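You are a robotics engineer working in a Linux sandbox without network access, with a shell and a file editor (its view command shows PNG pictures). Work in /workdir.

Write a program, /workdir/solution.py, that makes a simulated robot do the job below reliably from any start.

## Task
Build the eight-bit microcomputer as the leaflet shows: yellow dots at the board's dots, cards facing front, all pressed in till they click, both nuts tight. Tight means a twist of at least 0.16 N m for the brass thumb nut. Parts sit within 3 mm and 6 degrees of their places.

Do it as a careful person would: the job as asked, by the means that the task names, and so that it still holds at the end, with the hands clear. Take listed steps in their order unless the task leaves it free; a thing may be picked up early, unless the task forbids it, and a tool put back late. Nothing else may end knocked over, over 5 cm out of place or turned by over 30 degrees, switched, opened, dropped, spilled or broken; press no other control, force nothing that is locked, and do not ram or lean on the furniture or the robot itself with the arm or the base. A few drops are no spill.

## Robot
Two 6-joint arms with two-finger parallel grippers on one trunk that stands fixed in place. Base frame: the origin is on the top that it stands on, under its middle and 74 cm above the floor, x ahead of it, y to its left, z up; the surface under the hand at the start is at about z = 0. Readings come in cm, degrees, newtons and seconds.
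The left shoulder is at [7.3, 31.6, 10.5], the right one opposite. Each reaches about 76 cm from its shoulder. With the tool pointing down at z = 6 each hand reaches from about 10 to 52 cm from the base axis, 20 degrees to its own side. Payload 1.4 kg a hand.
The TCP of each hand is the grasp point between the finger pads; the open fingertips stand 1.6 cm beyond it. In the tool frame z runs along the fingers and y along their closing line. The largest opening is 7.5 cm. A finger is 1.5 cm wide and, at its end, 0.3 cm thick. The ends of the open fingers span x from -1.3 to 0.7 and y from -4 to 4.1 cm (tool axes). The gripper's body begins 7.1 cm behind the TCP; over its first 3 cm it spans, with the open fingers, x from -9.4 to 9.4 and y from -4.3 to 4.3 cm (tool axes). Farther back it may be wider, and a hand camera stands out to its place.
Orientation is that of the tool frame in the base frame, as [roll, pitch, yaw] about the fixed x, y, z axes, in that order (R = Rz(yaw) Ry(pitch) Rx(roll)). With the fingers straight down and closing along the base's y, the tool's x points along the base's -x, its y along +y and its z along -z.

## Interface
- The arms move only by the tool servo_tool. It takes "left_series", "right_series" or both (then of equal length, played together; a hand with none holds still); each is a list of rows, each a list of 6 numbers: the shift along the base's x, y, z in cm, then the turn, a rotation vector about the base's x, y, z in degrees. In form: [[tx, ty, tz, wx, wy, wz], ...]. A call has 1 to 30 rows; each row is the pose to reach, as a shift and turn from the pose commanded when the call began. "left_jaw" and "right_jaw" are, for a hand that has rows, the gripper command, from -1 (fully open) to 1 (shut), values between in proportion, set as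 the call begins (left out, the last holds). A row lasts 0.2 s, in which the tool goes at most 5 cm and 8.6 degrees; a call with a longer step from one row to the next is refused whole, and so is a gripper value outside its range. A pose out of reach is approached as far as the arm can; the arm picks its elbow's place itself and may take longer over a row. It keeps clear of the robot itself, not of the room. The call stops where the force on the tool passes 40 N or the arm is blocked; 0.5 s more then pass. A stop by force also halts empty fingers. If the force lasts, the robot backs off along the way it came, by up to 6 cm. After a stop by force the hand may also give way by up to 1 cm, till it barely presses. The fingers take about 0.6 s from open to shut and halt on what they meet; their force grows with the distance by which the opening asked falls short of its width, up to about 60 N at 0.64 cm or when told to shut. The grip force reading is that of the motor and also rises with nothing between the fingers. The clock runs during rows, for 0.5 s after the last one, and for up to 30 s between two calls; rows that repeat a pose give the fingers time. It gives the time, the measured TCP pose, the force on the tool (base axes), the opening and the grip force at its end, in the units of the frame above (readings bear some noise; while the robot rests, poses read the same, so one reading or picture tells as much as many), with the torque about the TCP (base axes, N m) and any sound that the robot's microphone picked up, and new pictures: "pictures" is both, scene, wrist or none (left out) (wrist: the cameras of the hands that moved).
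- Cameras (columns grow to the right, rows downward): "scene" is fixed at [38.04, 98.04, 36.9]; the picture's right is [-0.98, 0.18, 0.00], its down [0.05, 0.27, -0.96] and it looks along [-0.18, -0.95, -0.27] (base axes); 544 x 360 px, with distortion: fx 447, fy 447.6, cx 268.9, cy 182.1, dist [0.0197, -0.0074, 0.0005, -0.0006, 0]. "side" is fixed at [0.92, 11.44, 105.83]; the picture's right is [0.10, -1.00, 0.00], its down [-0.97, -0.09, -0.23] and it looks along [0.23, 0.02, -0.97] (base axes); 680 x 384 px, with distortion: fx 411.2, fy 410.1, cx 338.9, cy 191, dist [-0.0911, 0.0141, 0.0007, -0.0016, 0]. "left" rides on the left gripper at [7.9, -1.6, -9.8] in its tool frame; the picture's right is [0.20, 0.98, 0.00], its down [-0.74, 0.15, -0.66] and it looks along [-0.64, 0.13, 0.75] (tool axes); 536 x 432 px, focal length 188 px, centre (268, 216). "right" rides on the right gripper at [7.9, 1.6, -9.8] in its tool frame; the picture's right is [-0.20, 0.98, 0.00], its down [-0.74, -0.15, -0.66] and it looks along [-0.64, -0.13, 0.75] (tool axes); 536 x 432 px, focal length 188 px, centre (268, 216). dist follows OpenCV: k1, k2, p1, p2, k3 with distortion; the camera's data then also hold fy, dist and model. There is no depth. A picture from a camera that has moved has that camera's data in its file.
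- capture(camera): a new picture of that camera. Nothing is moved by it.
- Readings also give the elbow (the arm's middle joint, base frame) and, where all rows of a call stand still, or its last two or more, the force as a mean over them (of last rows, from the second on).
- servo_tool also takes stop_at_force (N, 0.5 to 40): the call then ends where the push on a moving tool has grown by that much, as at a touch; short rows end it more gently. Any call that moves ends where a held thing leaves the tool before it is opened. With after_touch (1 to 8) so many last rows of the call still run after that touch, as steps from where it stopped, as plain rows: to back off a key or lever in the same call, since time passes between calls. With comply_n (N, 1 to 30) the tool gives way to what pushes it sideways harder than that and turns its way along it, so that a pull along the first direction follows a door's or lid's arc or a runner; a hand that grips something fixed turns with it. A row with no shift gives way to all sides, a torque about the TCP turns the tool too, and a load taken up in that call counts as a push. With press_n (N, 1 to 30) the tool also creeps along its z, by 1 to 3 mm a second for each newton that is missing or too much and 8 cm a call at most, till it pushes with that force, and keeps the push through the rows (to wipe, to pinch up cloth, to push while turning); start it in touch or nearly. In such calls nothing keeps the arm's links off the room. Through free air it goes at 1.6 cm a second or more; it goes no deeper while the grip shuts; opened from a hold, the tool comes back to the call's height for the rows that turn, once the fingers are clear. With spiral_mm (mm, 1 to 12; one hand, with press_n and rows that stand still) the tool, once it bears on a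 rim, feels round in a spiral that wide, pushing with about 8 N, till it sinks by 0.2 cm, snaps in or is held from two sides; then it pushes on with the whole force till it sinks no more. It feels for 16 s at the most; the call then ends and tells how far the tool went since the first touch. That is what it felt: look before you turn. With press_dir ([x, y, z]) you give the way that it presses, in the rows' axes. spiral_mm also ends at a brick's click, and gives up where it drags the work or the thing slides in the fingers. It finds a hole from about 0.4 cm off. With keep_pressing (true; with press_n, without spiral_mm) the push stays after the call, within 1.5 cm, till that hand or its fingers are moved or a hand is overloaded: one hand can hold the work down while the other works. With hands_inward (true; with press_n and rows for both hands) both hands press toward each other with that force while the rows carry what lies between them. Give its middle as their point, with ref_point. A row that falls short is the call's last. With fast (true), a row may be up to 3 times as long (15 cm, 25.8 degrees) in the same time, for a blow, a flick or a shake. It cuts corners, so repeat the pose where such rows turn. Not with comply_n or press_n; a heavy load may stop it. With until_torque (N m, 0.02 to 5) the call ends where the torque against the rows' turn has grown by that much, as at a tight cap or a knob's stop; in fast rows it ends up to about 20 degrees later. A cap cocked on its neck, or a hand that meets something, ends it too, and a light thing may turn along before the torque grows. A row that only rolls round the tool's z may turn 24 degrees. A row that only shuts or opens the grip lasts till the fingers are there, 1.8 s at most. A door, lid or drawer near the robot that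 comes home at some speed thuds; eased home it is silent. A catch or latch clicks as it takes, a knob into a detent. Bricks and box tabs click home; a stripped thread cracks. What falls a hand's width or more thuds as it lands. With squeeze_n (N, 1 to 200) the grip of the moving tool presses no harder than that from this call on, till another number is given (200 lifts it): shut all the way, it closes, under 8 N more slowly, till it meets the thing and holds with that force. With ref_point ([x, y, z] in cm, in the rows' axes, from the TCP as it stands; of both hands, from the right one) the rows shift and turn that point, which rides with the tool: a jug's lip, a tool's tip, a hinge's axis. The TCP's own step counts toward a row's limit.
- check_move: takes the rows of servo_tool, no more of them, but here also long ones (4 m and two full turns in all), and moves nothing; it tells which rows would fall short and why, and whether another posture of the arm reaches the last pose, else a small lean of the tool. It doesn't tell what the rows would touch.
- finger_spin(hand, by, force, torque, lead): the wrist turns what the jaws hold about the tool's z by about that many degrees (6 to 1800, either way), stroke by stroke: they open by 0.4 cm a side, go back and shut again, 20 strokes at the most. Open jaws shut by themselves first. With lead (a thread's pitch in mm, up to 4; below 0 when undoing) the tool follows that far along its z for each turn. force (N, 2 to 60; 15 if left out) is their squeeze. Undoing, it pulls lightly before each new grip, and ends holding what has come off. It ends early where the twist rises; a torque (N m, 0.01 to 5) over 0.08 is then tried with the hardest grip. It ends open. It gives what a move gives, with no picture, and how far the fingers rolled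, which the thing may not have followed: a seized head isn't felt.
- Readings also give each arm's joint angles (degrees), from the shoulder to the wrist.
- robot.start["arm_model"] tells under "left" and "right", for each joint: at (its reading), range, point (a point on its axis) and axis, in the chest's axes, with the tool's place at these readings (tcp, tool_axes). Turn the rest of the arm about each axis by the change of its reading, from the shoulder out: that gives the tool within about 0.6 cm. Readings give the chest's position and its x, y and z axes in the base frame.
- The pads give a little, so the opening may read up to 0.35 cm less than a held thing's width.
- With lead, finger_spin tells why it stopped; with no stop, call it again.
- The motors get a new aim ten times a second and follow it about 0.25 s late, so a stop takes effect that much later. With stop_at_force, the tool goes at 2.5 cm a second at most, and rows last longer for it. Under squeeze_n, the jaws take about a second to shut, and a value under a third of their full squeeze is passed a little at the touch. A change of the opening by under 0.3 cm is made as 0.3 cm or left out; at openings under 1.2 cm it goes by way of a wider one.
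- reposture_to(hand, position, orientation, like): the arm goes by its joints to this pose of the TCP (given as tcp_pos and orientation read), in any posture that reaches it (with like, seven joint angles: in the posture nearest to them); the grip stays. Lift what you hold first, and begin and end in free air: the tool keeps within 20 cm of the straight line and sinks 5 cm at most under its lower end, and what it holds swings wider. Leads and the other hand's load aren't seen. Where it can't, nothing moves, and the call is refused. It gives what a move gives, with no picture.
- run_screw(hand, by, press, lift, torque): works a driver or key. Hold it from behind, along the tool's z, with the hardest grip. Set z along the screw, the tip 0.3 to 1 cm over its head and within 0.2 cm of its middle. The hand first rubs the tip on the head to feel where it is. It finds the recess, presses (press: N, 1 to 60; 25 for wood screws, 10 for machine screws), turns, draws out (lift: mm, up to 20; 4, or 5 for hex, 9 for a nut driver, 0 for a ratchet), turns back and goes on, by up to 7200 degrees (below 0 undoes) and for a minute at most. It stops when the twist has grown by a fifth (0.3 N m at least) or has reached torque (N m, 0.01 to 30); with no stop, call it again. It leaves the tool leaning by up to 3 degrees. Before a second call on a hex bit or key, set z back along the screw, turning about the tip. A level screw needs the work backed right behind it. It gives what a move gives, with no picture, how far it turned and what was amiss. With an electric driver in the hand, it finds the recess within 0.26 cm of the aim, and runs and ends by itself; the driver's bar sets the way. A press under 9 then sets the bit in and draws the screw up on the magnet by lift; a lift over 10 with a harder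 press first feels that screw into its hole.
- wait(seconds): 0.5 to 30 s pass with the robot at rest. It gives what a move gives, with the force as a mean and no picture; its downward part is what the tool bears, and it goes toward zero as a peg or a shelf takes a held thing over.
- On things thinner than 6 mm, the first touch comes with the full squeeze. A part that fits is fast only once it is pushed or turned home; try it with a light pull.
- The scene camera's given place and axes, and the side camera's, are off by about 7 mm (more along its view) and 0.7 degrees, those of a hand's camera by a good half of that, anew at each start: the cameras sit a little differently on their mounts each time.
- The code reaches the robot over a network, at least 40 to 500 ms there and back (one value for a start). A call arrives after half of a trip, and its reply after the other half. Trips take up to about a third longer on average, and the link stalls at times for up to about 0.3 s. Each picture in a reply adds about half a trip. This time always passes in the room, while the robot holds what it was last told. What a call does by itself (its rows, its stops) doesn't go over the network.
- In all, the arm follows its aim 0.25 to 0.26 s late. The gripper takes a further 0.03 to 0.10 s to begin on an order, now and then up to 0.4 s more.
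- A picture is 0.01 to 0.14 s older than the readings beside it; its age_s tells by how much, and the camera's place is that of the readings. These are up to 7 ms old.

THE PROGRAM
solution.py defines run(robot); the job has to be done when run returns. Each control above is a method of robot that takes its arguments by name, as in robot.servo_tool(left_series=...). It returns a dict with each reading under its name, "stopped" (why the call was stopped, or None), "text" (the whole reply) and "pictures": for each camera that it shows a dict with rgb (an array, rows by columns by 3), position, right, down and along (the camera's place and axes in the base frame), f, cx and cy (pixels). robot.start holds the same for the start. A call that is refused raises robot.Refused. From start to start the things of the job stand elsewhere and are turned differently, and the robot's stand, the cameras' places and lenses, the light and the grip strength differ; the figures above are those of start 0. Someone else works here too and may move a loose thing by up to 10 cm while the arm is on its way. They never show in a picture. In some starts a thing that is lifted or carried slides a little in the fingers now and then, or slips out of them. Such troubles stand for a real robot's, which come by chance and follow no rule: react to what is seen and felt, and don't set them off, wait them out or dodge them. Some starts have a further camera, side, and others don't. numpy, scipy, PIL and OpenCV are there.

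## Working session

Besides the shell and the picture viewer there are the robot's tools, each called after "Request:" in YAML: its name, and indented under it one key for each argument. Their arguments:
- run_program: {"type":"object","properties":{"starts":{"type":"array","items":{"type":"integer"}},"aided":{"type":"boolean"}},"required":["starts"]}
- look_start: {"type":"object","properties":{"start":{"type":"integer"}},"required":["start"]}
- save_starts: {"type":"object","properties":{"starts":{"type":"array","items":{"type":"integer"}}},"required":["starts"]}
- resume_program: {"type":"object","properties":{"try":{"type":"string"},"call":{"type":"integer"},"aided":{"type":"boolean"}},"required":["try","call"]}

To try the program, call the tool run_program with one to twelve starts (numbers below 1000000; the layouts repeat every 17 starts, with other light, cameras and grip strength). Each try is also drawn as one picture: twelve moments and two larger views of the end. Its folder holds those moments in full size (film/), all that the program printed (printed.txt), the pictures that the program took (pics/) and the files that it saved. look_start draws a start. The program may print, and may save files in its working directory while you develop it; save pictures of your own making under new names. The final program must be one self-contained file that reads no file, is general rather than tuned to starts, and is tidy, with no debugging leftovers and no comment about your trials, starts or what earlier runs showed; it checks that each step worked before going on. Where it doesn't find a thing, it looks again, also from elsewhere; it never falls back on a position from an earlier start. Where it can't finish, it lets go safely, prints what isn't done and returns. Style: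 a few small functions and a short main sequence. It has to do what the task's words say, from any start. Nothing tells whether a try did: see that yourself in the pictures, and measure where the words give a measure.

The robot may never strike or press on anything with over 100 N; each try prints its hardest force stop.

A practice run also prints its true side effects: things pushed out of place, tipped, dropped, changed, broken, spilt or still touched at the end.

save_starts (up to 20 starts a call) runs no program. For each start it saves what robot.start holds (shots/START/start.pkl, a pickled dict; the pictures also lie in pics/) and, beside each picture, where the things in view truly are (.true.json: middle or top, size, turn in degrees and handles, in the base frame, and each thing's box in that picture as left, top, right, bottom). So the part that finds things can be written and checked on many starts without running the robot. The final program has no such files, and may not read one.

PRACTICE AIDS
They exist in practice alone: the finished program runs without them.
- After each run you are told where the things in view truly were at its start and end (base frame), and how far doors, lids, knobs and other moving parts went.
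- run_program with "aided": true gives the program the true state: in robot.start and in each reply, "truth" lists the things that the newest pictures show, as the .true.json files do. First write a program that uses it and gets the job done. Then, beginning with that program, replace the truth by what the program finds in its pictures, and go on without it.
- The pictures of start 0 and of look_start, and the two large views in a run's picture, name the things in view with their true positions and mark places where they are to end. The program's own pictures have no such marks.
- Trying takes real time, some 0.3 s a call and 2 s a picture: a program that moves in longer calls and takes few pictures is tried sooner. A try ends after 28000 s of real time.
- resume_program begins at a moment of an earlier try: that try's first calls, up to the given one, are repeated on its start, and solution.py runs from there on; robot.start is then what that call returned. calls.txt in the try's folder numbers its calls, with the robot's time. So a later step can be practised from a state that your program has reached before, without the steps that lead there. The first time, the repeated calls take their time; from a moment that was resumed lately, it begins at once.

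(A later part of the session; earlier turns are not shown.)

Request:
run_program:
  starts: [138,139,141,142,143,144,145,146,148,149,150,152]
  aided: true

```text
start 138: the program ran to its end; ended at 3626 s after 1725 calls; force stops 1, the hardest at 40 N; side effects: none; picture: runs/034_start138/film.png
truly, at the start (base frame, cm): green main board middle [34.6, 16.1, 4.9], turned -90.0 degrees; hold-down bar middle [16.8, 19.6, 0.5], turned -174.0 degrees; white processor chip middle [33.1, -9.3, 0.8], turned -93.0 degrees; black memory chip middle [23.2, -15.7, 0.8], turned -93.0 degrees; black memory chip middle [28.3, -8.7, 0.8], turned -93.0 degrees; grey window chip middle [18.7, -8.3, 0.8], turned -93.0 degrees; purple timer chip middle [28.0, -15.9, 0.8], turned -93.0 degrees; silver clock module middle [32.8, -16.7, 0.9], turned -93.0 degrees; blue relay middle [18.4, -15.5, 1.3], turned -93.0 degrees; red circuit card middle [32.6, 40.0, 3.9], turned -86.0 degrees; yellow circuit card middle [24.2, 39.4, 3.9], turned -86.0 degrees; blue circuit card middle [40.9, 40.7, 3.9], turned -86.0 degrees; white circuit card middle [36.7, 40.3, 3.9], turned -86.0 degrees; black circuit card middle [28.4, 39.7, 3.9], turned -86.0 degrees; brass thumb nut middle [37.6, -16.1, 1.1], turned -93.0 degrees; brass thumb nut middle [37.9, -8.9, 1.1], turned -93.0 degrees
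truly, at the end (base frame, cm): green main board middle [34.7, 16.2, 4.9], turned -90.0 degrees; hold-down bar middle [34.6, 22.3, 8.5], turned -90.0 degrees; white processor chip middle [40.9, 10.4, 1.9], turned -90.0 degrees; black memory chip middle [36.9, 13.2, 1.9], turned -90.0 degrees; black memory chip middle [36.9, 7.4, 1.9], turned -90.0 degrees; grey window chip middle [32.9, 13.2, 1.9], turned -90.0 degrees; purple timer chip middle [32.9, 7.4, 1.9], turned -90.0 degrees; silver clock module middle [28.7, 13.2, 1.9], turned -90.0 degrees; blue relay middle [28.7, 7.4, 2.4], turned -89.0 degrees; red circuit card middle [39.8, 22.4, 4.9], turned -90.0 degrees; yellow circuit card middle [37.2, 22.4, 4.9], turned -90.0 degrees; blue circuit card middle [34.6, 22.4, 4.9], turned -90.0 degrees; white circuit card middle [32.0, 22.4, 4.9], turned -90.0 degrees; black circuit card middle [29.4, 22.3, 4.9], turned -90.0 degrees; brass thumb nut middle [26.5, 22.4, 9.7], turned -11.0 degrees; brass thumb nut middle [42.9, 22.4, 9.7], turned -84.0 degrees

start 139: the program ran to its end; ended at 2923 s after 1475 calls; force stops 1, the hardest at 40 N; side effects: none; picture: runs/034_start139/film.png
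truly, at the start (base frame, cm): green main board middle [35.2, 3.7, 4.9], turned -10.0 degrees; hold-down bar middle [28.9, 24.8, 0.5], turned -94.0 degrees; white processor chip middle [40.5, -17.7, 0.8], turned -95.0 degrees; black memory chip middle [30.3, -23.6, 0.8], turned -95.0 degrees; black memory chip middle [35.7, -16.8, 0.8], turned -95.0 degrees; grey window chip middle [26.2, -16.0, 0.8], turned -95.0 degrees; purple timer chip middle [35.1, -24.0, 0.8], turned -95.0 degrees; silver clock module middle [39.8, -25.0, 0.9], turned -95.0 degrees; blue relay middle [25.5, -23.2, 1.3], turned -95.0 degrees; red circuit card middle [27.0, 36.4, 3.9], turned -82.0 degrees; yellow circuit card middle [18.7, 35.2, 3.9], turned -82.0 degrees; blue circuit card middle [35.3, 37.5, 3.9], turned -82.0 degrees; white circuit card middle [31.2, 36.9, 3.9], turned -82.0 degrees; black circuit card middle [22.8, 35.8, 3.9], turned -82.0 degrees; brass thumb nut middle [44.7, -24.7, 1.1], turned -95.0 degrees; brass thumb nut middle [45.3, -17.5, 1.1], turned -95.0 degrees
truly, at the end (base frame, cm): green main board middle [35.3, 3.8, 4.9], turned -10.0 degrees; hold-down bar middle [29.2, 4.9, 8.5], turned 170.0 degrees; white processor chip middle [42.1, 8.9, 1.9], turned -10.0 degrees; black memory chip middle [44.3, 4.4, 1.9], turned -10.0 degrees; black memory chip middle [38.6, 5.4, 1.9], turned -11.0 degrees; grey window chip middle [37.9, 1.5, 1.9], turned -11.0 degrees; purple timer chip middle [43.6, 0.5, 1.9], turned -12.0 degrees; silver clock module middle [37.1, -2.6, 1.9], turned -11.0 degrees; blue relay middle [42.8, -3.7, 2.4], turned -10.0 degrees; red circuit card middle [30.1, 10.0, 4.9], turned -10.0 degrees; yellow circuit card middle [29.7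, 7.5, 4.9], turned -10.0 degrees; blue circuit card middle [29.2, 4.9, 4.9], turned -10.0 degrees; white circuit card middle [28.7, 2.4, 4.9], turned -10.0 degrees; black circuit card middle [28.2, -0.2, 4.9], turned -10.0 degrees; brass thumb nut middle [30.6, 13.0, 9.7], turned -171.0 degrees; brass thumb nut middle [27.7, -3.1, 9.7], turned -151.0 degrees

start 141: the program ran to its end; ended at 2920 s after 1316 calls; force stops 0; side effects: none; picture: runs/034_start141/film.png
truly, at the start (base frame, cm): green main board middle [23.0, 14.2, 4.9], turned -88.0 degrees; hold-down bar middle [29.8, 30.4, 0.5], turned -88.0 degrees; white processor chip middle [34.0, -7.5, 0.8], turned -90.0 degrees; black memory chip middle [24.5, -14.4, 0.8], turned -90.0 degrees; black memory chip middle [29.2, -7.2, 0.8], turned -90.0 degrees; grey window chip middle [19.6, -7.2, 0.8], turned -90.0 degrees; purple timer chip middle [29.3, -14.4, 0.8], turned -90.0 degrees; silver clock module middle [34.1, -14.9, 0.9], turned -90.0 degrees; blue relay middle [19.7, -14.4, 1.3], turned -90.0 degrees; red circuit card middle [28.0, 43.1, 3.9], turned -108.0 degrees; yellow circuit card middle [20.0, 45.8, 3.9], turned -108.0 degrees; blue circuit card middle [36.0, 40.5, 3.9], turned -108.0 degrees; white circuit card middle [32.0, 41.8, 3.9], turned -108.0 degrees; black circuit card middle [24.0, 44.4, 3.9], turned -108.0 degrees; brass thumb nut middle [38.9, -14.1, 1.1], turned -90.0 degrees; brass thumb nut middle [38.8, -6.9, 1.1], turned -90.0 degrees
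truly, at the end (base frame, cm): green main board middle [23.1, 14.2, 4.9], turned -88.0 degrees; hold-down bar middle [22.9, 20.3, 8.5], turned -88.0 degrees; white processor chip middle [29.6, 8.6, 1.9], turned -87.0 degrees; black memory chip middle [25.4, 11.3, 1.9], turned -87.0 degrees; black memory chip middle [25.7, 5.5, 1.9], turned -88.0 degrees; grey window chip middle [21.4, 11.1, 1.9], turned -88.0 degrees; purple timer chip middle [21.7, 5.3, 1.9], turned -87.0 degrees; silver clock module middle [17.3, 10.9, 1.9], turned -88.0 degrees; blue relay middle [17.5, 5.1, 2.4], turned -88.0 degrees; red circuit card middle [28.1, 20.6, 4.9], turned -88.0 degrees; yellow circuit card middle [25.5, 20.4, 4.9], turned -88.0 degrees; blue circuit card middle [22.9, 20.4, 4.9], turned -88.0 degrees; white circuit card middle [20.3, 20.3, 4.9], turned -88.0 degrees; black circuit card middle [17.7, 20.2, 4.9], turned -88.0 degrees; brass thumb nut middle [14.7, 20.0, 9.7], turned -115.0 degrees; brass thumb nut middle [31.1, 20.7, 9.7], turned -67.0 degrees

start 142: the program ran to its end; ended at 3626 s after 1608 calls; force stops 0; side effects: none; picture: runs/034_start142/film.png
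truly, at the start (base frame, cm): green main board middle [25.3, 15.7, 4.9], turned 180.0 degrees; hold-down bar middle [28.9, 53.0, 0.5], turned -81.0 degrees; white processor chip middle [32.7, -6.7, 0.8], turned -77.0 degrees; black memory chip middle [24.9, -15.5, 0.8], turned -77.0 degrees; black memory chip middle [27.9, -7.4, 0.8], turned -77.0 degrees; grey window chip middle [18.6, -9.5, 0.8], turned -77.0 degrees; purple timer chip middle [29.5, -14.4, 0.8], turned -77.0 degrees; silver clock module middle [34.3, -13.9, 0.9], turned -77.0 degrees; blue relay middle [20.2, -16.5, 1.3], turned -77.0 degrees; red circuit card middle [35.3, 39.0, 3.9], turned -110.0 degrees; yellow circuit card middle [27.4, 41.9, 3.9], turned -110.0 degrees; blue circuit card middle [43.2, 36.1, 3.9], turned -110.0 degrees; white circuit card middle [39.3, 37.5, 3.9], turned -110.0 degrees; black circuit card middle [31.4, 40.4, 3.9], turned -110.0 degrees; brass thumb nut middle [38.9, -12.1, 1.1], turned -77.0 degrees; brass thumb nut middle [37.3, -5.1, 1.1], turned -77.0 degrees
truly, at the end (base frame, cm): green main board middle [25.4, 15.7, 4.9], turned -180.0 degrees; hold-down bar middle [31.6, 15.8, 8.5], turned 180.0 degrees; white processor chip middle [19.6, 9.5, 1.9], turned -180.0 degrees; black memory chip middle [16.6, 13.5, 1.9], turned 180.0 degrees; black memory chip middle [22.4, 13.5, 1.9], turned -180.0 degrees; grey window chip middle [22.4, 17.5, 1.9], turned -180.0 degrees; purple timer chip middle [16.6, 17.5, 1.9], turned -180.0 degrees; silver clock module middle [22.4, 21.7, 1.9], turned -180.0 degrees; blue relay middle [16.6, 21.7, 2.4], turned 180.0 degrees; red circuit card middle [31.6, 10.6, 4.9], turned 180.0 degrees; yellow circuit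 card middle [31.6, 13.2, 4.9], turned 180.0 degrees; blue circuit card middle [31.6, 15.8, 4.9], turned -180.0 degrees; white circuit card middle [31.6, 18.4, 4.9], turned -180.0 degrees; black circuit card middle [31.6, 21.0, 4.9], turned 180.0 degrees; brass thumb nut middle [31.6, 24.0, 9.7], turned 154.0 degrees; brass thumb nut middle [31.6, 7.6, 9.7], turned -85.0 degrees

start 143: the program ran to its end; ended at 3390 s after 1558 calls; force stops 0; side effects: none; picture: runs/034_start143/film.png
truly, at the start (base frame, cm): green main board middle [31.0, 21.5, 4.9], turned 14.0 degrees; hold-down bar middle [38.1, 38.9, 0.5], turned -76.0 degrees; white processor chip middle [29.0, -0.2, 0.8], turned -89.0 degrees; black memory chip middle [19.6, -7.3, 0.8], turned -89.0 degrees; black memory chip middle [24.2, 0.0, 0.8], turned -89.0 degrees; grey window chip middle [14.6, -0.2, 0.8], turned -89.0 degrees; purple timer chip middle [24.4, -7.1, 0.8], turned -89.0 degrees; silver clock module middle [29.2, -7.6, 0.9], turned -89.0 degrees; blue relay middle [14.8, -7.4, 1.3], turned -89.0 degrees; red circuit card middle [19.8, 54.3, 3.9], turned -78.0 degrees; yellow circuit card middle [11.6, 52.6, 3.9], turned -78.0 degrees; blue circuit card middle [28.1, 56.0, 3.9], turned -78.0 degrees; white circuit card middle [24.0, 55.2, 3.9], turned -78.0 degrees; black circuit card middle [15.7, 53.4, 3.9], turned -78.0 degrees; brass thumb nut middle [33.9, -6.7, 1.1], turned -89.0 degrees; brass thumb nut middle [33.8, 0.5, 1.1], turned -89.0 degrees
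truly, at the end (base frame, cm): green main board middle [31.1, 21.6, 4.9], turned 14.0 degrees; hold-down bar middle [25.1, 20.0, 8.5], turned -166.0 degrees; white processor chip middle [35.2, 29.0, 1.9], turned 14.0 degrees; black memory chip middle [33.5, 24.4, 1.9], turned 14.0 degrees; black memory chip middle [39.1, 25.9, 1.9], turned 14.0 degrees; grey window chip middle [34.5, 20.6, 1.9], turned 13.0 degrees; purple timer chip middle [40.1, 22.0, 1.9], turned 14.0 degrees; silver clock module middle [35.5, 16.5, 1.9], turned 14.0 degrees; blue relay middle [41.1, 17.9, 2.4], turned 13.0 degrees; red circuit card middle [23.8, 25.0, 4.9], turned 14.0 degrees; yellow circuit card middle [24.4, 22.5, 4.9], turned 14.0 degrees; blue circuit card middle [25.1, 20.0, 4.9], turned 14.0 degrees; white circuit card middle [25.8, 17.5, 4.9], turned 14.0 degrees; black circuit card middle [26.4, 15.0, 4.9], turned 15.0 degrees; brass thumb nut middle [23.1, 28.0, 9.7], turned 18.0 degrees; brass thumb nut middle [27.1, 12.1, 9.7], turned -47.0 degrees

start 144: the program ran to its end; ended at 2942 s after 1529 calls; force stops 0; side effects: none; picture: runs/034_start144/film.png
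truly, at the start (base frame, cm): green main board middle [29.2, 12.5, 4.9], turned -90.0 degrees; hold-down bar middle [47.0, 33.0, 0.5], turned 0.0 degrees; white processor chip middle [37.8, -14.9, 0.8], turned -90.0 degrees; black memory chip middle [28.1, -21.7, 0.8], turned -90.0 degrees; black memory chip middle [33.0, -14.5, 0.8], turned -90.0 degrees; grey window chip middle [23.4, -14.4, 0.8], turned -90.0 degrees; purple timer chip middle [32.9, -21.7, 0.8], turned -90.0 degrees; silver clock module middle [37.7, -22.3, 0.9], turned -90.0 degrees; blue relay middle [23.3, -21.6, 1.3], turned -90.0 degrees; red circuit card middle [30.9, 38.3, 3.9], turned -61.0 degrees; yellow circuit card middle [23.6, 34.2, 3.9], turned -61.0 degrees; blue circuit card middle [38.3, 42.3, 3.9], turned -61.0 degrees; white circuit card middle [34.6, 40.3, 3.9], turned -61.0 degrees; black circuit card middle [27.2, 36.2, 3.9], turned -61.0 degrees; brass thumb nut middle [42.5, -21.5, 1.1], turned -90.0 degrees; brass thumb nut middle [42.6, -14.3, 1.1], turned -90.0 degrees
truly, at the end (base frame, cm): green main board middle [29.4, 12.4, 4.9], turned -90.0 degrees; hold-down bar middle [29.4, 18.6, 8.5], turned -91.0 degrees; white processor chip middle [35.5, 6.6, 1.9], turned -91.0 degrees; black memory chip middle [31.5, 9.4, 1.9], turned -91.0 degrees; black memory chip middle [31.5, 3.6, 1.9], turned -91.0 degrees; grey window chip middle [27.5, 9.5, 1.9], turned -90.0 degrees; purple timer chip middle [27.5, 3.7, 1.9], turned -90.0 degrees; silver clock module middle [23.3, 9.5, 1.9], turned -91.0 degrees; blue relay middle [23.3, 3.7, 2.4], turned -90.0 degrees; red circuit card middle [34.6, 18.6, 4.9], turned -91.0 degrees; yellow circuit card middle [32.0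, 18.6, 4.9], turned -91.0 degrees; blue circuit card middle [29.4, 18.6, 4.9], turned -90.0 degrees; white circuit card middle [26.8, 18.7, 4.9], turned -91.0 degrees; black circuit card middle [24.2, 18.6, 4.9], turned -91.0 degrees; brass thumb nut middle [21.2, 18.7, 9.7], turned -136.0 degrees; brass thumb nut middle [37.6, 18.6, 9.7], turned 137.0 degrees

start 145: the program ran to its end; ended at 2836 s after 1571 calls; force stops 0; side effects: none; picture: runs/034_start145/film.png
truly, at the start (base frame, cm): green main board middle [32.3, -4.1, 4.9], turned -89.0 degrees; hold-down bar middle [13.2, 6.5, 0.5], turned -19.0 degrees; white processor chip middle [37.5, -28.9, 0.8], turned -83.0 degrees; black memory chip middle [28.7, -36.8, 0.8], turned -83.0 degrees; black memory chip middle [32.6, -29.1, 0.8], turned -83.0 degrees; grey window chip middle [23.1, -30.2, 0.8], turned -83.0 degrees; purple timer chip middle [33.5, -36.2, 0.8], turned -83.0 degrees; silver clock module middle [38.3, -36.2, 0.9], turned -83.0 degrees; blue relay middle [24.0, -37.3, 1.3], turned -83.0 degrees; red circuit card middle [33.1, 23.9, 3.9], turned -74.0 degrees; yellow circuit card middle [25.0, 21.6, 3.9], turned -74.0 degrees; blue circuit card middle [41.2, 26.2, 3.9], turned -74.0 degrees; white circuit card middle [37.1, 25.1, 3.9], turned -74.0 degrees; black circuit card middle [29.0, 22.8, 3.9], turned -74.0 degrees; brass thumb nut middle [43.0, -34.9, 1.1], turned -83.0 degrees; brass thumb nut middle [42.2, -27.7, 1.1], turned -83.0 degrees
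truly, at the end (base frame, cm): green main board middle [32.4, -4.1, 4.9], turned -89.0 degrees; hold-down bar middle [32.2, 2.1, 8.5], turned 91.0 degrees; white processor chip middle [38.7, -9.8, 1.9], turned -89.0 degrees; black memory chip middle [34.8, -12.9, 1.9], turned -90.0 degrees; black memory chip middle [34.6, -7.1, 1.9], turned -90.0 degrees; grey window chip middle [30.6, -7.1, 1.9], turned -89.0 degrees; purple timer chip middle [30.8, -12.9, 1.9], turned -89.0 degrees; silver clock module middle [26.4, -7.2, 1.9], turned -88.0 degrees; blue relay middle [26.6, -13.0, 2.4], turned -89.0 degrees; red circuit card middle [37.4, 2.2, 4.9], turned -89.0 degrees; yellow circuit card middle [34.8, 2.1, 4.9], turned -89.0 degrees; blue circuit card middle [32.2, 2.1, 4.9], turned -89.0 degrees; white circuit card middle [29.6, 2.0, 4.9], turned -88.0 degrees; black circuit card middle [27.0, 2.0, 4.9], turned -89.0 degrees; brass thumb nut middle [40.4, 2.3, 9.7], turned -25.0 degrees; brass thumb nut middle [24.0, 1.9, 9.7], turned -126.0 degrees

start 146: the program ran to its end; ended at 3423 s after 1609 calls; force stops 0; side effects: none; picture: runs/034_start146/film.png
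truly, at the start (base frame, cm): green main board middle [34.4, 15.1, 4.9], turned -87.0 degrees; hold-down bar middle [33.2, 32.3, 0.5], turned -89.0 degrees; white processor chip middle [35.4, -9.3, 0.8], turned -86.0 degrees; black memory chip middle [26.3, -16.8, 0.8], turned -86.0 degrees; black memory chip middle [30.5, -9.3, 0.8], turned -86.0 degrees; grey window chip middle [21.0, -10.0, 0.8], turned -86.0 degrees; purple timer chip middle [31.1, -16.5, 0.8], turned -86.0 degrees; silver clock module middle [35.9, -16.7, 0.9], turned -86.0 degrees; blue relay middle [21.5, -17.2, 1.3], turned -86.0 degrees; red circuit card middle [19.9, 44.7, 3.9], turned -75.0 degrees; yellow circuit card middle [11.8, 42.5, 3.9], turned -75.0 degrees; blue circuit card middle [28.0, 46.9, 3.9], turned -75.0 degrees; white circuit card middle [23.9, 45.8, 3.9], turned -75.0 degrees; black circuit card middle [15.8, 43.6, 3.9], turned -75.0 degrees; brass thumb nut middle [40.6, -15.6, 1.1], turned -86.0 degrees; brass thumb nut middle [40.1, -8.4, 1.1], turned -86.0 degrees
truly, at the end (base frame, cm): green main board middle [34.5, 15.1, 4.9], turned -87.0 degrees; hold-down bar middle [34.2, 21.3, 8.5], turned -87.0 degrees; white processor chip middle [40.9, 9.7, 1.9], turned -87.0 degrees; black memory chip middle [37.1, 6.4, 1.9], turned -87.0 degrees; black memory chip middle [36.8, 12.2, 1.9], turned -87.0 degrees; grey window chip middle [32.8, 12.0, 1.9], turned -86.0 degrees; purple timer chip middle [33.1, 6.2, 1.9], turned -87.0 degrees; silver clock module middle [28.6, 11.8, 1.9], turned -87.0 degrees; blue relay middle [28.9, 6.0, 2.4], turned -87.0 degrees; red circuit card middle [39.3, 21.6, 4.9], turned -87.0 degrees; yellow circuit card middle [36.7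, 21.5, 4.9], turned -87.0 degrees; blue circuit card middle [34.1, 21.3, 4.9], turned -87.0 degrees; white circuit card middle [31.5, 21.2, 4.9], turned -87.0 degrees; black circuit card middle [28.9, 21.1, 4.9], turned -87.0 degrees; brass thumb nut middle [42.3, 21.7, 9.7], turned 110.0 degrees; brass thumb nut middle [25.9, 20.9, 9.7], turned -102.0 degrees

start 148: the program ran to its end; ended at 2761 s after 1496 calls; force stops 0; side effects: none; picture: runs/034_start148/film.png
truly, at the start (base frame, cm): green main board middle [37.3, -5.2, 4.9], turned -79.0 degrees; hold-down bar middle [15.6, 21.1, 0.5], turned -177.0 degrees; white processor chip middle [33.8, -30.8, 0.8], turned -93.0 degrees; black memory chip middle [23.9, -37.1, 0.8], turned -93.0 degrees; black memory chip middle [29.0, -30.2, 0.8], turned -93.0 degrees; grey window chip middle [19.4, -29.7, 0.8], turned -93.0 degrees; purple timer chip middle [28.7, -37.3, 0.8], turned -93.0 degrees; silver clock module middle [33.4, -38.2, 0.9], turned -93.0 degrees; blue relay middle [19.1, -36.9, 1.3], turned -93.0 degrees; red circuit card middle [41.9, 25.0, 3.9], turned -75.0 degrees; yellow circuit card middle [33.8, 22.8, 3.9], turned -75.0 degrees; blue circuit card middle [50.0, 27.1, 3.9], turned -75.0 degrees; white circuit card middle [45.9, 26.0, 3.9], turned -75.0 degrees; black circuit card middle [37.8, 23.9, 3.9], turned -75.0 degrees; brass thumb nut middle [38.3, -37.6, 1.1], turned -93.0 degrees; brass thumb nut middle [38.6, -30.4, 1.1], turned -93.0 degrees
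truly, at the end (base frame, cm): green main board middle [37.3, -5.2, 4.9], turned -79.0 degrees; hold-down bar middle [36.1, 0.9, 8.5], turned 102.0 degrees; white processor chip middle [44.6, -9.6, 1.9], turned -79.0 degrees; black memory chip middle [40.1, -7.7, 1.9], turned -79.0 degrees; black memory chip middle [41.2, -13.4, 1.9], turned -79.0 degrees; grey window chip middle [36.2, -8.5, 1.9], turned -78.0 degrees; purple timer chip middle [37.3, -14.2, 1.9], turned -78.0 degrees; silver clock module middle [32.0, -9.3, 1.9], turned -81.0 degrees; blue relay middle [33.2, -15.0, 2.4], turned -79.0 degrees; red circuit card middle [41.2, 1.9, 4.9], turned -79.0 degrees; yellow circuit card middle [38.7, 1.4, 4.9], turned -79.0 degrees; blue circuit card middle [36.1, 0.9, 4.9], turned -79.0 degrees; white circuit card middle [33.6, 0.4, 4.9], turned -79.0 degrees; black circuit card middle [31.0, -0.2, 4.9], turned -79.0 degrees; brass thumb nut middle [28.1, -0.7, 9.7], turned -58.0 degrees; brass thumb nut middle [44.2, 2.5, 9.7], turned -107.0 degrees

start 149: the program ran to its end; ended at 3587 s after 1628 calls; force stops 0; side effects: none; picture: runs/034_start149/film.png
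truly, at the start (base frame, cm): green main board middle [36.4, -6.9, 4.9], turned -88.0 degrees; hold-down bar middle [14.3, 10.1, 0.5], turned -73.0 degrees; white processor chip middle [36.4, -30.1, 0.8], turned -92.0 degrees; black memory chip middle [26.6, -36.5, 0.8], turned -92.0 degrees; black memory chip middle [31.7, -29.5, 0.8], turned -92.0 degrees; grey window chip middle [22.1, -29.2, 0.8], turned -92.0 degrees; purple timer chip middle [31.4, -36.7, 0.8], turned -92.0 degrees; silver clock module middle [36.1, -37.5, 0.9], turned -92.0 degrees; blue relay middle [21.8, -36.4, 1.3], turned -92.0 degrees; red circuit card middle [41.1, 26.3, 3.9], turned -73.0 degrees; yellow circuit card middle [33.1, 23.7, 3.9], turned -73.0 degrees; blue circuit card middle [49.1, 28.8, 3.9], turned -73.0 degrees; white circuit card middle [45.1, 27.5, 3.9], turned -73.0 degrees; black circuit card middle [37.1, 25.0, 3.9], turned -73.0 degrees; brass thumb nut middle [41.0, -36.9, 1.1], turned -92.0 degrees; brass thumb nut middle [41.3, -29.7, 1.1], turned -92.0 degrees
truly, at the end (base frame, cm): green main board middle [36.4, -6.9, 4.9], turned -88.0 degrees; hold-down bar middle [36.2, -0.6, 8.5], turned 92.0 degrees; white processor chip middle [42.8, -12.4, 1.9], turned -88.0 degrees; black memory chip middle [38.7, -9.8, 1.9], turned -88.0 degrees; black memory chip middle [38.9, -15.6, 1.9], turned -89.0 degrees; grey window chip middle [34.7, -9.9, 1.9], turned -88.0 degrees; purple timer chip middle [34.9, -15.7, 1.9], turned -88.0 degrees; silver clock module middle [30.5, -10.1, 1.9], turned -87.0 degrees; blue relay middle [30.7, -15.9, 2.4], turned -88.0 degrees; red circuit card middle [41.4, -0.5, 4.9], turned -89.0 degrees; yellow circuit card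 middle [38.8, -0.6, 4.9], turned -88.0 degrees; blue circuit card middle [36.2, -0.6, 4.9], turned -88.0 degrees; white circuit card middle [33.6, -0.8, 4.9], turned -89.0 degrees; black circuit card middle [31.0, -0.8, 4.9], turned -89.0 degrees; brass thumb nut middle [44.4, -0.4, 9.7], turned -98.0 degrees; brass thumb nut middle [28.0, -0.9, 9.7], turned -29.0 degrees

start 150: the program ran to its end; ended at 471 s after 152 calls; force stops 0; side effects: none; picture: runs/034_start150/film.png
truly, at the start (base frame, cm): green main board middle [34.0, 1.2, 4.9], turned 101.0 degrees; hold-down bar middle [8.8, 12.2, 0.5], turned -19.0 degrees; white processor chip middle [36.2, -23.5, 0.8], turned -93.0 degrees; black memory chip middle [26.2, -29.7, 0.8], turned -93.0 degrees; black memory chip middle [31.4, -22.8, 0.8], turned -93.0 degrees; grey window chip middle [21.8, -22.3, 0.8], turned -93.0 degrees; purple timer chip middle [31.0, -30.0, 0.8], turned -93.0 degrees; silver clock module middle [35.8, -30.9, 0.9], turned -93.0 degrees; blue relay middle [21.4, -29.5, 1.3], turned -93.0 degrees; red circuit card middle [28.7, 27.8, 3.9], turned -117.0 degrees; yellow circuit card middle [21.2, 31.6, 3.9], turned -117.0 degrees; blue circuit card middle [36.2, 24.0, 3.9], turned -117.0 degrees; white circuit card middle [32.5, 25.9, 3.9], turned -117.0 degrees; black circuit card middle [25.0, 29.7, 3.9], turned -117.0 degrees; brass thumb nut middle [40.6, -30.3, 1.1], turned -93.0 degrees; brass thumb nut middle [41.0, -23.1, 1.1], turned -93.0 degrees
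truly, at the end (base frame, cm): green main board middle [34.0, 1.2, 4.9], turned 101.0 degrees; hold-down bar middle [8.8, 12.2, 0.5], turned -19.0 degrees; white processor chip middle [36.2, -23.5, 0.8], turned -93.0 degrees; black memory chip middle [26.2, -29.7, 0.8], turned -93.0 degrees; black memory chip middle [31.4, -22.8, 0.8], turned -93.0 degrees; grey window chip middle [21.8, -22.3, 0.8], turned -93.0 degrees; purple timer chip middle [31.0, -30.0, 0.8], turned -93.0 degrees; silver clock module middle [35.8, -30.9, 0.9], turned -93.0 degrees; blue relay middle [21.4, -29.5, 1.3], turned -93.0 degrees; red circuit card middle [28.7, 27.8, 3.9], turned -117.0 degrees; yellow circuit card middle [21.2, 31.6, 3.9], turned -117.0 degrees; blue circuit card middle [36.2, 24.0, 3.9], turned -117.0 degrees; white circuit card middle [32.5, 25.9, 3.9], turned -117.0 degrees; black circuit card middle [25.0, 29.7, 3.9], turned -117.0 degrees; brass thumb nut middle [40.6, -30.3, 1.1], turned -93.0 degrees; brass thumb nut middle [41.0, -23.1, 1.1], turned -93.0 degrees
Stopped: the bar is not to be seen. Not fitted: processor, first memory chip, second memory chip, window chip, timer, clock, relay, red card, yellow card, blue card, white card, black card, bar, back nut, front nut.

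start 152: the program ran to its end; ended at 2003 s after 1098 calls; force stops 0; side effects: none; picture: runs/034_start152/film.png
truly, at the start (base frame, cm): green main board middle [23.1, -5.9, 4.9], turned -8.0 degrees; hold-down bar middle [32.0, 14.0, 0.5], turned 92.0 degrees; white processor chip middle [30.8, -25.7, 0.8], turned -83.0 degrees; black memory chip middle [22.1, -33.6, 0.8], turned -83.0 degrees; black memory chip middle [26.0, -25.8, 0.8], turned -83.0 degrees; grey window chip middle [16.5, -27.0, 0.8], turned -83.0 degrees; purple timer chip middle [26.8, -33.0, 0.8], turned -83.0 degrees; silver clock module middle [31.7, -33.0, 0.9], turned -83.0 degrees; blue relay middle [17.3, -34.1, 1.3], turned -83.0 degrees; red circuit card middle [35.0, 26.1, 3.9], turned -94.0 degrees; yellow circuit card middle [26.6, 26.7, 3.9], turned -94.0 degrees; blue circuit card middle [43.4, 25.5, 3.9], turned -94.0 degrees; white circuit card middle [39.2, 25.8, 3.9], turned -94.0 degrees; black circuit card middle [30.8, 26.4, 3.9], turned -94.0 degrees; brass thumb nut middle [36.4, -31.6, 1.1], turned -83.0 degrees; brass thumb nut middle [35.5, -24.5, 1.1], turned -83.0 degrees
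truly, at the end (base frame, cm): green main board middle [23.1, -5.9, 4.9], turned -8.0 degrees; hold-down bar middle [32.0, 14.0, 0.5], turned 92.0 degrees; white processor chip middle [29.7, -0.6, 1.9], turned -8.0 degrees; black memory chip middle [26.4, -4.1, 1.9], turned -8.0 degrees; black memory chip middle [32.1, -4.9, 1.9], turned -8.0 degrees; grey window chip middle [25.8, -8.1, 1.9], turned -8.0 degrees; purple timer chip middle [31.6, -8.9, 1.9], turned -8.0 degrees; silver clock module middle [25.2, -12.2, 1.9], turned -8.0 degrees; blue relay middle [31.0, -13.1, 2.4], turned -7.0 degrees; red circuit card middle [17.7, 0.1, 4.9], turned -8.0 degrees; yellow circuit card middle [17.4, -2.5, 4.9], turned -9.0 degrees; blue circuit card middle [17.0, -5.0, 4.9], turned -9.0 degrees; white circuit card middle [16.7, -7.3, 4.9], turned -8.0 degrees; black circuit card middle [16.3, -8.9, 5.2], turned -8.0 degrees; brass thumb nut middle [36.2, -31.7, 1.1], turned -83.0 degrees; brass thumb nut middle [35.4, -24.6, 1.1], turned -83.0 degrees
Stopped: the fingers missed the black card. Not fitted: black card, bar, back nut, front nut.
```

```bash
cd /workdir; grep -E "SETBACK|stopped" runs/034_*/log.txt | cut -c10-190; cut -c1-200 runs/034_start150/log.txt | head -70
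```

```text
start138/log.txt:[277] SETBACK the processor does not enter
start138/log.txt:[908]   !! stopped in row 3 (left hand): the force on the tool passed its limit at 40 N (the readings are from after the stop); the commanded pose is now the measur
start138/log.txt:[908] SETBACK the left arm was stopped in row 3 (left hand): the force on the tool passed its limit at 40 N (the readings are from after the stop); the commanded po
start138/log.txt:[1423]   !! stopped in row 8 (left hand): the torque grew by the amount asked; the commanded pose is now the measured one []
start138/log.txt:[1434]   !! stopped in row 4 (left hand): the torque grew by the amount asked; the commanded pose is now the measured one []
start138/log.txt:[1700]   !! stopped in row 18 (left hand): the torque grew by the amount asked; the commanded pose is now the measured one []
start138/log.txt:[1712]   !! stopped in row 4 (left hand): the torque grew by the amount asked; the commanded pose is now the measured one []
start139/log.txt:[677]   !! stopped in row 3 (left hand): the force on the tool passed its limit at 40 N (the readings are from after the stop); the commanded pose is now the measur
start139/log.txt:[677] SETBACK the left arm was stopped in row 3 (left hand): the force on the tool passed its limit at 40 N (the readings are from after the stop); the commanded po
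start139/log.txt:[977]   !! stopped in row 11 (left hand): the torque grew by the amount asked; the commanded pose is now the measured one []
start139/log.txt:[989]   !! stopped in row 4 (left hand): the torque grew by the amount asked; the commanded pose is now the measured one []
start139/log.txt:[1065]   !! stopped in row 5 (left hand): the torque grew by the amount asked; the commanded pose is now the measured one []
start139/log.txt:[1142]   !! stopped in row 21 (left hand): the torque grew by the amount asked; the commanded pose is now the measured one []
start139/log.txt:[1182]   !! stopped in row 13 (left hand): the torque grew by the amount asked; the commanded pose is now the measured one []
start139/log.txt:[1193]   !! stopped in row 17 (left hand): the torque grew by the amount asked; the commanded pose is now the measured one []
start139/log.txt:[1448]   !! stopped in row 24 (right hand): the torque grew by the amount asked; the commanded pose is now the measured one []
start139/log.txt:[1460]   !! stopped in row 4 (right hand): the torque grew by the amount asked; the commanded pose is now the measured one []
start141/log.txt:[830]   !! stopped in row 4 (left hand): the torque grew by the amount asked; the commanded pose is now the measured one []
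start141/log.txt:[989]   !! stopped in row 4 (left hand): the torque grew by the amount asked; the commanded pose is now the measured one []
start141/log.txt:[1023]   !! stopped in row 4 (left hand): the torque grew by the amount asked; the commanded pose is now the measured one []
start141/log.txt:[1082] SETBACK the right arm fell short
start141/log.txt:[1292]   !! stopped in row 13 (left hand): the torque grew by the amount asked; the commanded pose is now the measured one []
start141/log.txt:[1303]   !! stopped in row 4 (left hand): the torque grew by the amount asked; the commanded pose is now the measured one []
start142/log.txt:[349] SETBACK the left arm fell short
start142/log.txt:[1036]   !! stopped in row 4 (left hand): the torque grew by the amount asked; the commanded pose is now the measured one []
start142/log.txt:[1062]   !! stopped in row 5 (left hand): the torque grew by the amount asked; the commanded pose is now the measured one []
start142/log.txt:[1122]   !! stopped in row 4 (left hand): the torque grew by the amount asked; the commanded pose is now the measured one []
start142/log.txt:[1226]   !! stopped in row 4 (left hand): the torque grew by the amount asked; the commanded pose is now the measured one []
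start142/log.txt:[1272]   !! stopped in row 4 (left hand): the torque grew by the amount asked; the commanded pose is now the measured one []
start142/log.txt:[1318]   !! stopped in row 4 (left hand): the torque grew by the amount asked; the commanded pose is now the measured one []
start142/log.txt:[1328]   !! stopped in row 3 (left hand): the torque grew by the amount asked; the commanded pose is now the measured one []
start142/log.txt:[1451]   !! stopped in row 4 (left hand): the torque grew by the amount asked; the commanded pose is now the measured one []
start142/log.txt:[1583]   !! stopped in row 3 (left hand): the torque grew by the amount asked; the commanded pose is now the measured one []
start142/log.txt:[1596]   !! stopped in row 4 (left hand): the torque grew by the amount asked; the commanded pose is now the measured one []
start143/log.txt:[697] SETBACK the left arm fell short
start143/log.txt:[734] SETBACK the left arm fell short
start143/log.txt:[1270]   !! stopped in row 17 (left hand): the torque grew by the amount asked; the commanded pose is now the measured one []
start143/log.txt:[1282]   !! stopped in row 4 (left hand): the torque grew by the amount asked; the commanded pose is now the measured one []
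start143/log.txt:[1298] SETBACK the front nut is not where it should be
start143/log.txt:[1536]   !! stopped in row 21 (left hand): the torque grew by the amount asked; the commanded pose is now the measured one []
start143/log.txt:[1547]   !! stopped in row 8 (left hand): the torque grew by the amount asked; the commanded pose is now the measured one []
start144/log.txt:[1076]   !! stopped in row 16 (left hand): the torque grew by the amount asked; the commanded pose is now the measured one []
start144/log.txt:[1146]   !! stopped in row 4 (left hand): the torque grew by the amount asked; the commanded pose is now the measured one []
start144/log.txt:[1193]   !! stopped in row 4 (left hand): the torque grew by the amount asked; the commanded pose is now the measured one []
start144/log.txt:[1253]   !! stopped in row 17 (left hand): the torque grew by the amount asked; the commanded pose is now the measured one []
start144/log.txt:[1278]   !! stopped in row 4 (left hand): the torque grew by the amount asked; the commanded pose is now the measured one []
start144/log.txt:[1504]   !! stopped in row 22 (left hand): the torque grew by the amount asked; the commanded pose is now the measured one []
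start144/log.txt:[1517]   !! stopped in row 3 (left hand): the torque grew by the amount asked; the commanded pose is now the measured one []
start145/log.txt:[109] SETBACK the first memory chip is not where it should be
start145/log.txt:[921]   !! stopped in row 5 (right hand): the held thing left the tool; the commanded pose is now the measured one []
start145/log.txt:[921] SETBACK the right arm was stopped in row 5 (right hand): the held thing left the tool; the commanded pose is now the measured one
start145/log.txt:[1163]   !! stopped in row 21 (left hand): the torque grew by the amount asked; the commanded pose is now the measured one []
start145/log.txt:[1173]   !! stopped in row 6 (left hand): the torque grew by the amount asked; the commanded pose is now the measured one []
start145/log.txt:[1311]   !! stopped in row 4 (left hand): the torque grew by the amount asked; the commanded pose is now the measured one []
start145/log.txt:[1388]   !! stopped in row 5 (left hand): the torque grew by the amount asked; the commanded pose is now the measured one []
start145/log.txt:[1435]   !! stopped in row 5 (left hand): the torque grew by the amount asked; the commanded pose is now the measured one []
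start145/log.txt:[1480]   !! stopped in row 4 (left hand): the torque grew by the amount asked; the commanded pose is now the measured one []
start145/log.txt:[1526]   !! stopped in row 4 (left hand): the torque grew by the amount asked; the commanded pose is now the measured one []
start145/log.txt:[1559]   !! stopped in row 4 (left hand): the torque grew by the amount asked; the commanded pose is now the measured one []
start146/log.txt:[262] SETBACK the window chip is not where it should be
start146/log.txt:[828] SETBACK the bar does not go down
start146/log.txt:[1046]   !! stopped in row 6 (left hand): the torque grew by the amount asked; the commanded pose is now the measured one []
start146/log.txt:[1092]   !! stopped in row 8 (left hand): the torque grew by the amount asked; the commanded pose is now the measured one []
start146/log.txt:[1150]   !! stopped in row 4 (left hand): the torque grew by the amount asked; the commanded pose is now the measured one []
start146/log.txt:[1197]   !! stopped in row 5 (left hand): the torque grew by the amount asked; the commanded pose is now the measured one []
start146/log.txt:[1243]   !! stopped in row 4 (left hand): the torque grew by the amount asked; the commanded pose is now the measured one []
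start146/log.txt:[1289]   !! stopped in row 8 (left hand): the torque grew by the amount asked; the commanded pose is now the measured one []
start146/log.txt:[1299]   !! stopped in row 3 (left hand): the torque grew by the amount asked; the commanded pose is now the measured one []
start146/log.txt:[1477]   !! stopped in row 4 (left hand): the torque grew by the amount asked; the commanded pose is now the measured one []
start146/log.txt:[1537]   !! stopped in row 4 (left hand): the torque grew by the amount asked; the commanded pose is now the measured one []
start146/log.txt:[1586]   !! stopped in row 18 (left hand): the torque grew by the amount asked; the commanded pose is now the measured one []
start146/log.txt:[1597]   !! stopped in row 4 (left hand): the torque grew by the amount asked; the commanded pose is now the measured one []
start148/log.txt:[769] SETBACK no arm can bring the bar to its place
start148/log.txt:[854] SETBACK the fingers don't meet the ground beside the back nut
start148/log.txt:[862] SETBACK no arm can bring the back nut to its place
start148/log.txt:[1170]   !! stopped in row 10 (left hand): the torque grew by the amount asked; the commanded pose is now the measured one []
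start148/log.txt:[1182]   !! stopped in row 5 (left hand): the torque grew by the amount asked; the commanded pose is now the measured one []
start148/log.txt:[1315]   !! stopped in row 14 (left hand): the torque grew by the amount asked; the commanded pose is now the measured one []
start148/log.txt:[1357]   !! stopped in row 7 (left hand): the torque grew by the amount asked; the commanded pose is now the measured one []
start148/log.txt:[1473]   !! stopped in row 4 (left hand): the torque grew by the amount asked; the commanded pose is now the measured one []
start148/log.txt:[1483]   !! stopped in row 4 (left hand): the torque grew by the amount asked; the commanded pose is now the measured one []
start149/log.txt:[823] SETBACK the bar is not where it should be
start149/log.txt:[1188]   !! stopped in row 15 (right hand): the torque grew by the amount asked; the commanded pose is now the measured one []
start149/log.txt:[1199] SETBACK the back nut is not on its stud
start149/log.txt:[1241]   !! stopped in row 3 (left hand): the torque grew by the amount asked; the commanded pose is now the measured one []
start149/log.txt:[1254]   !! stopped in row 5 (left hand): the torque grew by the amount asked; the commanded pose is now the measured one []
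start149/log.txt:[1269] SETBACK the front nut is not where it should be
start149/log.txt:[1389]   !! stopped in row 5 (left hand): the torque grew by the amount asked; the commanded pose is now the measured one []
start149/log.txt:[1479]   !! stopped in row 5 (left hand): the torque grew by the amount asked; the commanded pose is now the measured one []
start149/log.txt:[1527]   !! stopped in row 6 (left hand): the torque grew by the amount asked; the commanded pose is now the measured one []
start149/log.txt:[1602]   !! stopped in row 6 (left hand): the torque grew by the amount asked; the commanded pose is now the measured one []
start149/log.txt:[1613]   !! stopped in row 4 (left hand): the torque grew by the amount asked; the commanded pose is now the measured one []
start152/log.txt:[833] SETBACK the black card did not click
start152/log.txt:[858] SETBACK something is in the right arm's way
start152/log.txt:[884] SETBACK the fingers missed the black card
start152/log.txt:[909] SETBACK the fingers missed the black card
start152/log.txt:[933] SETBACK the fingers missed the black card
start152/log.txt:[961] SETBACK the fingers missed the black card
start152/log.txt:[998] SETBACK the fingers missed the black card
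start152/log.txt:[1027] SETBACK the fingers missed the black card
start152/log.txt:[1054] SETBACK the fingers missed the black card
start152/log.txt:[1089] SETBACK the fingers missed the black card
[14] mount left [ 0.17  0.23 -0.02 -0.   -0.    0.  ] gain [0.83 0.88 0.96]
[24] mount right [ 0.22  0.17 -0.27  0.   -0.   -0.  ] gain [1.2  1.23 1.27]
[28]   confirm board ['0.33/0.54', '0.33/0.54', '0.33/0.54', '0.33/0.54', '0.07/0.07'] [ 33.91   1.09   0.07   0.22   1.33 100.63]
[28]     see board  w 0.38 q 0.55 1 [ 0.3  -0.58 -0.04 -0.96 -0.57 -0.03]
[32]   confirm tray ['0.48/0.65', '0.31/0.27', '0.48/0.65', '0.48/0.65', '0.31/0.27'] [ 31.85 -25.93   0.3   -1.73  -1.98  85.27]
[32]     see tray  w 0.55 q 0.65 1 [-0.18  1.48 -0.21  2.27  0.25 -0.  ]
[35]   confirm rack ['0.22/0.32', '0.16/0.22', '0.20/0.26', '0.16/0.22', '0.20/0.26'] [29.09 28.2  -0.7  -2.82 -3.23 62.43]
[35]   line_up 0.22/0.32 [-0.   -0.   -0.7  -3.88 -1.23 -0.04] [0, 2, -2, -1, 1]
[35]     see rack  w 0.26 q 0.32 1 [ 0.    0.38  0.59  2.07  0.73 -0.31]
[38]   confirm bar ['0.11/0.11', '0.11/0.11', '0.11/0.11', '0.12/0.13', '0.11/0.10'] [12.4  21.55 -1.09  2.01 -3.06 88.86]
[43]   confirm bar ['0.05/0.11', '0.05/0.10', '0.06/0.06', '0.03/0.01', '0.04/0.05'] [ 56.44 -23.35   1.61  -1.55   0.93 -25.28]
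[48]   confirm bar ['0.08/0.11', '0.06/0.12', '0.09/0.10', '0.09/0.17', '0.05/0.06'] [  51.83   12.46   -4.18   -4.27    7.83 -178.03]
[72]   confirm bar ['0.11/0.13', '0.11/0.25', '0.11/0.13', '0.11/0.13', '0.08/0.07'] [12.93 21.36  0.89  2.33 -1.17 88.88]
[77]   confirm bar ['0.06/0.15', '0.03/0.07', '0.10/0.15', '0.08/0.10', '0.08/0.09'] [ 37.95 -19.29   0.75  -0.96  -2.06 118.08]
[82]   confirm bar ['0.13/0.34', '0.16/0.15', '0.10/0.10', '0.10/0.12', '0.14/0.14'] [  48.67   16.48   -0.62   -0.6    -1.02 -141.45]
[84]   confirm bar ['0.08/0.15', '0.10/0.11', '0.15/0.14', '0.12/0.11', '0.05/0.06'] [  49.21   17.44   -0.84   -0.62   -0.09 -148.7 ]
[86]   confirm bar ['0.12/0.31', '0.13/0.31', '0.10/0.13', '0.13/0.31', '0.13/0.30'] [ 56.01  19.72   0.81  -1.14   0.87 -91.3 ]
[106]   confirm bar ['0.09/0.11', '0.12/0.13', '0.14/0.38', '0.12/0.14', '0.05/0.08'] [  51.97   11.44   -5.16   -2.79    4.37 -179.73]
[110]   confirm bar ['0.04/0.10', '0.06/0.12', '0.06/0.13', '0.06/0.13', '0.06/0.11'] [ 48.16 -19.57  -0.51   6.06  -0.29 -31.13]
[112]   confirm bar ['0.12/0.29', '0.09/0.14', '0.07/0.09', '0.10/0.08', '0.10/0.13'] [ 33.81 -34.58   0.69   0.34   0.36  84.87]
[133]   confirm bar ['0.05/0.07', '0.13/0.13', '0.05/0.09', '0.10/0.12', '0.13/0.12'] [ 56.02  17.09  -0.56   0.56   1.07 113.54]
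[135]   confirm bar ['0.13/0.30', '0.12/0.30', '0.07/0.05', '0.14/0.33', '0.07/0.19'] [41.16 51.76 -4.14 -0.5  -0.66 -1.14]
[138]   confirm bar ['0.16/0.15', '0.11/0.19', '0.08/0.14', '0.05/0.12', '0.05/0.13'] [ 48.56  -1.04  -1.01   0.67  -0.54 170.08]
[143]   confirm bar ['0.10/0.13', '0.18/0.39', '0.08/0.21', '0.07/0.12', '0.12/0.17'] [  48.46    0.61   -0.2    -0.45    3.96 -179.87]
[148]   confirm bar ['0.09/0.17', '0.12/0.21', '0.15/0.31', '0.18/0.30', '0.09/0.21'] [  55.38   -4.57   -0.54    1.32    1.46 -112.21]
[148]  withdraw
[152] END real 508 cpu 68
```

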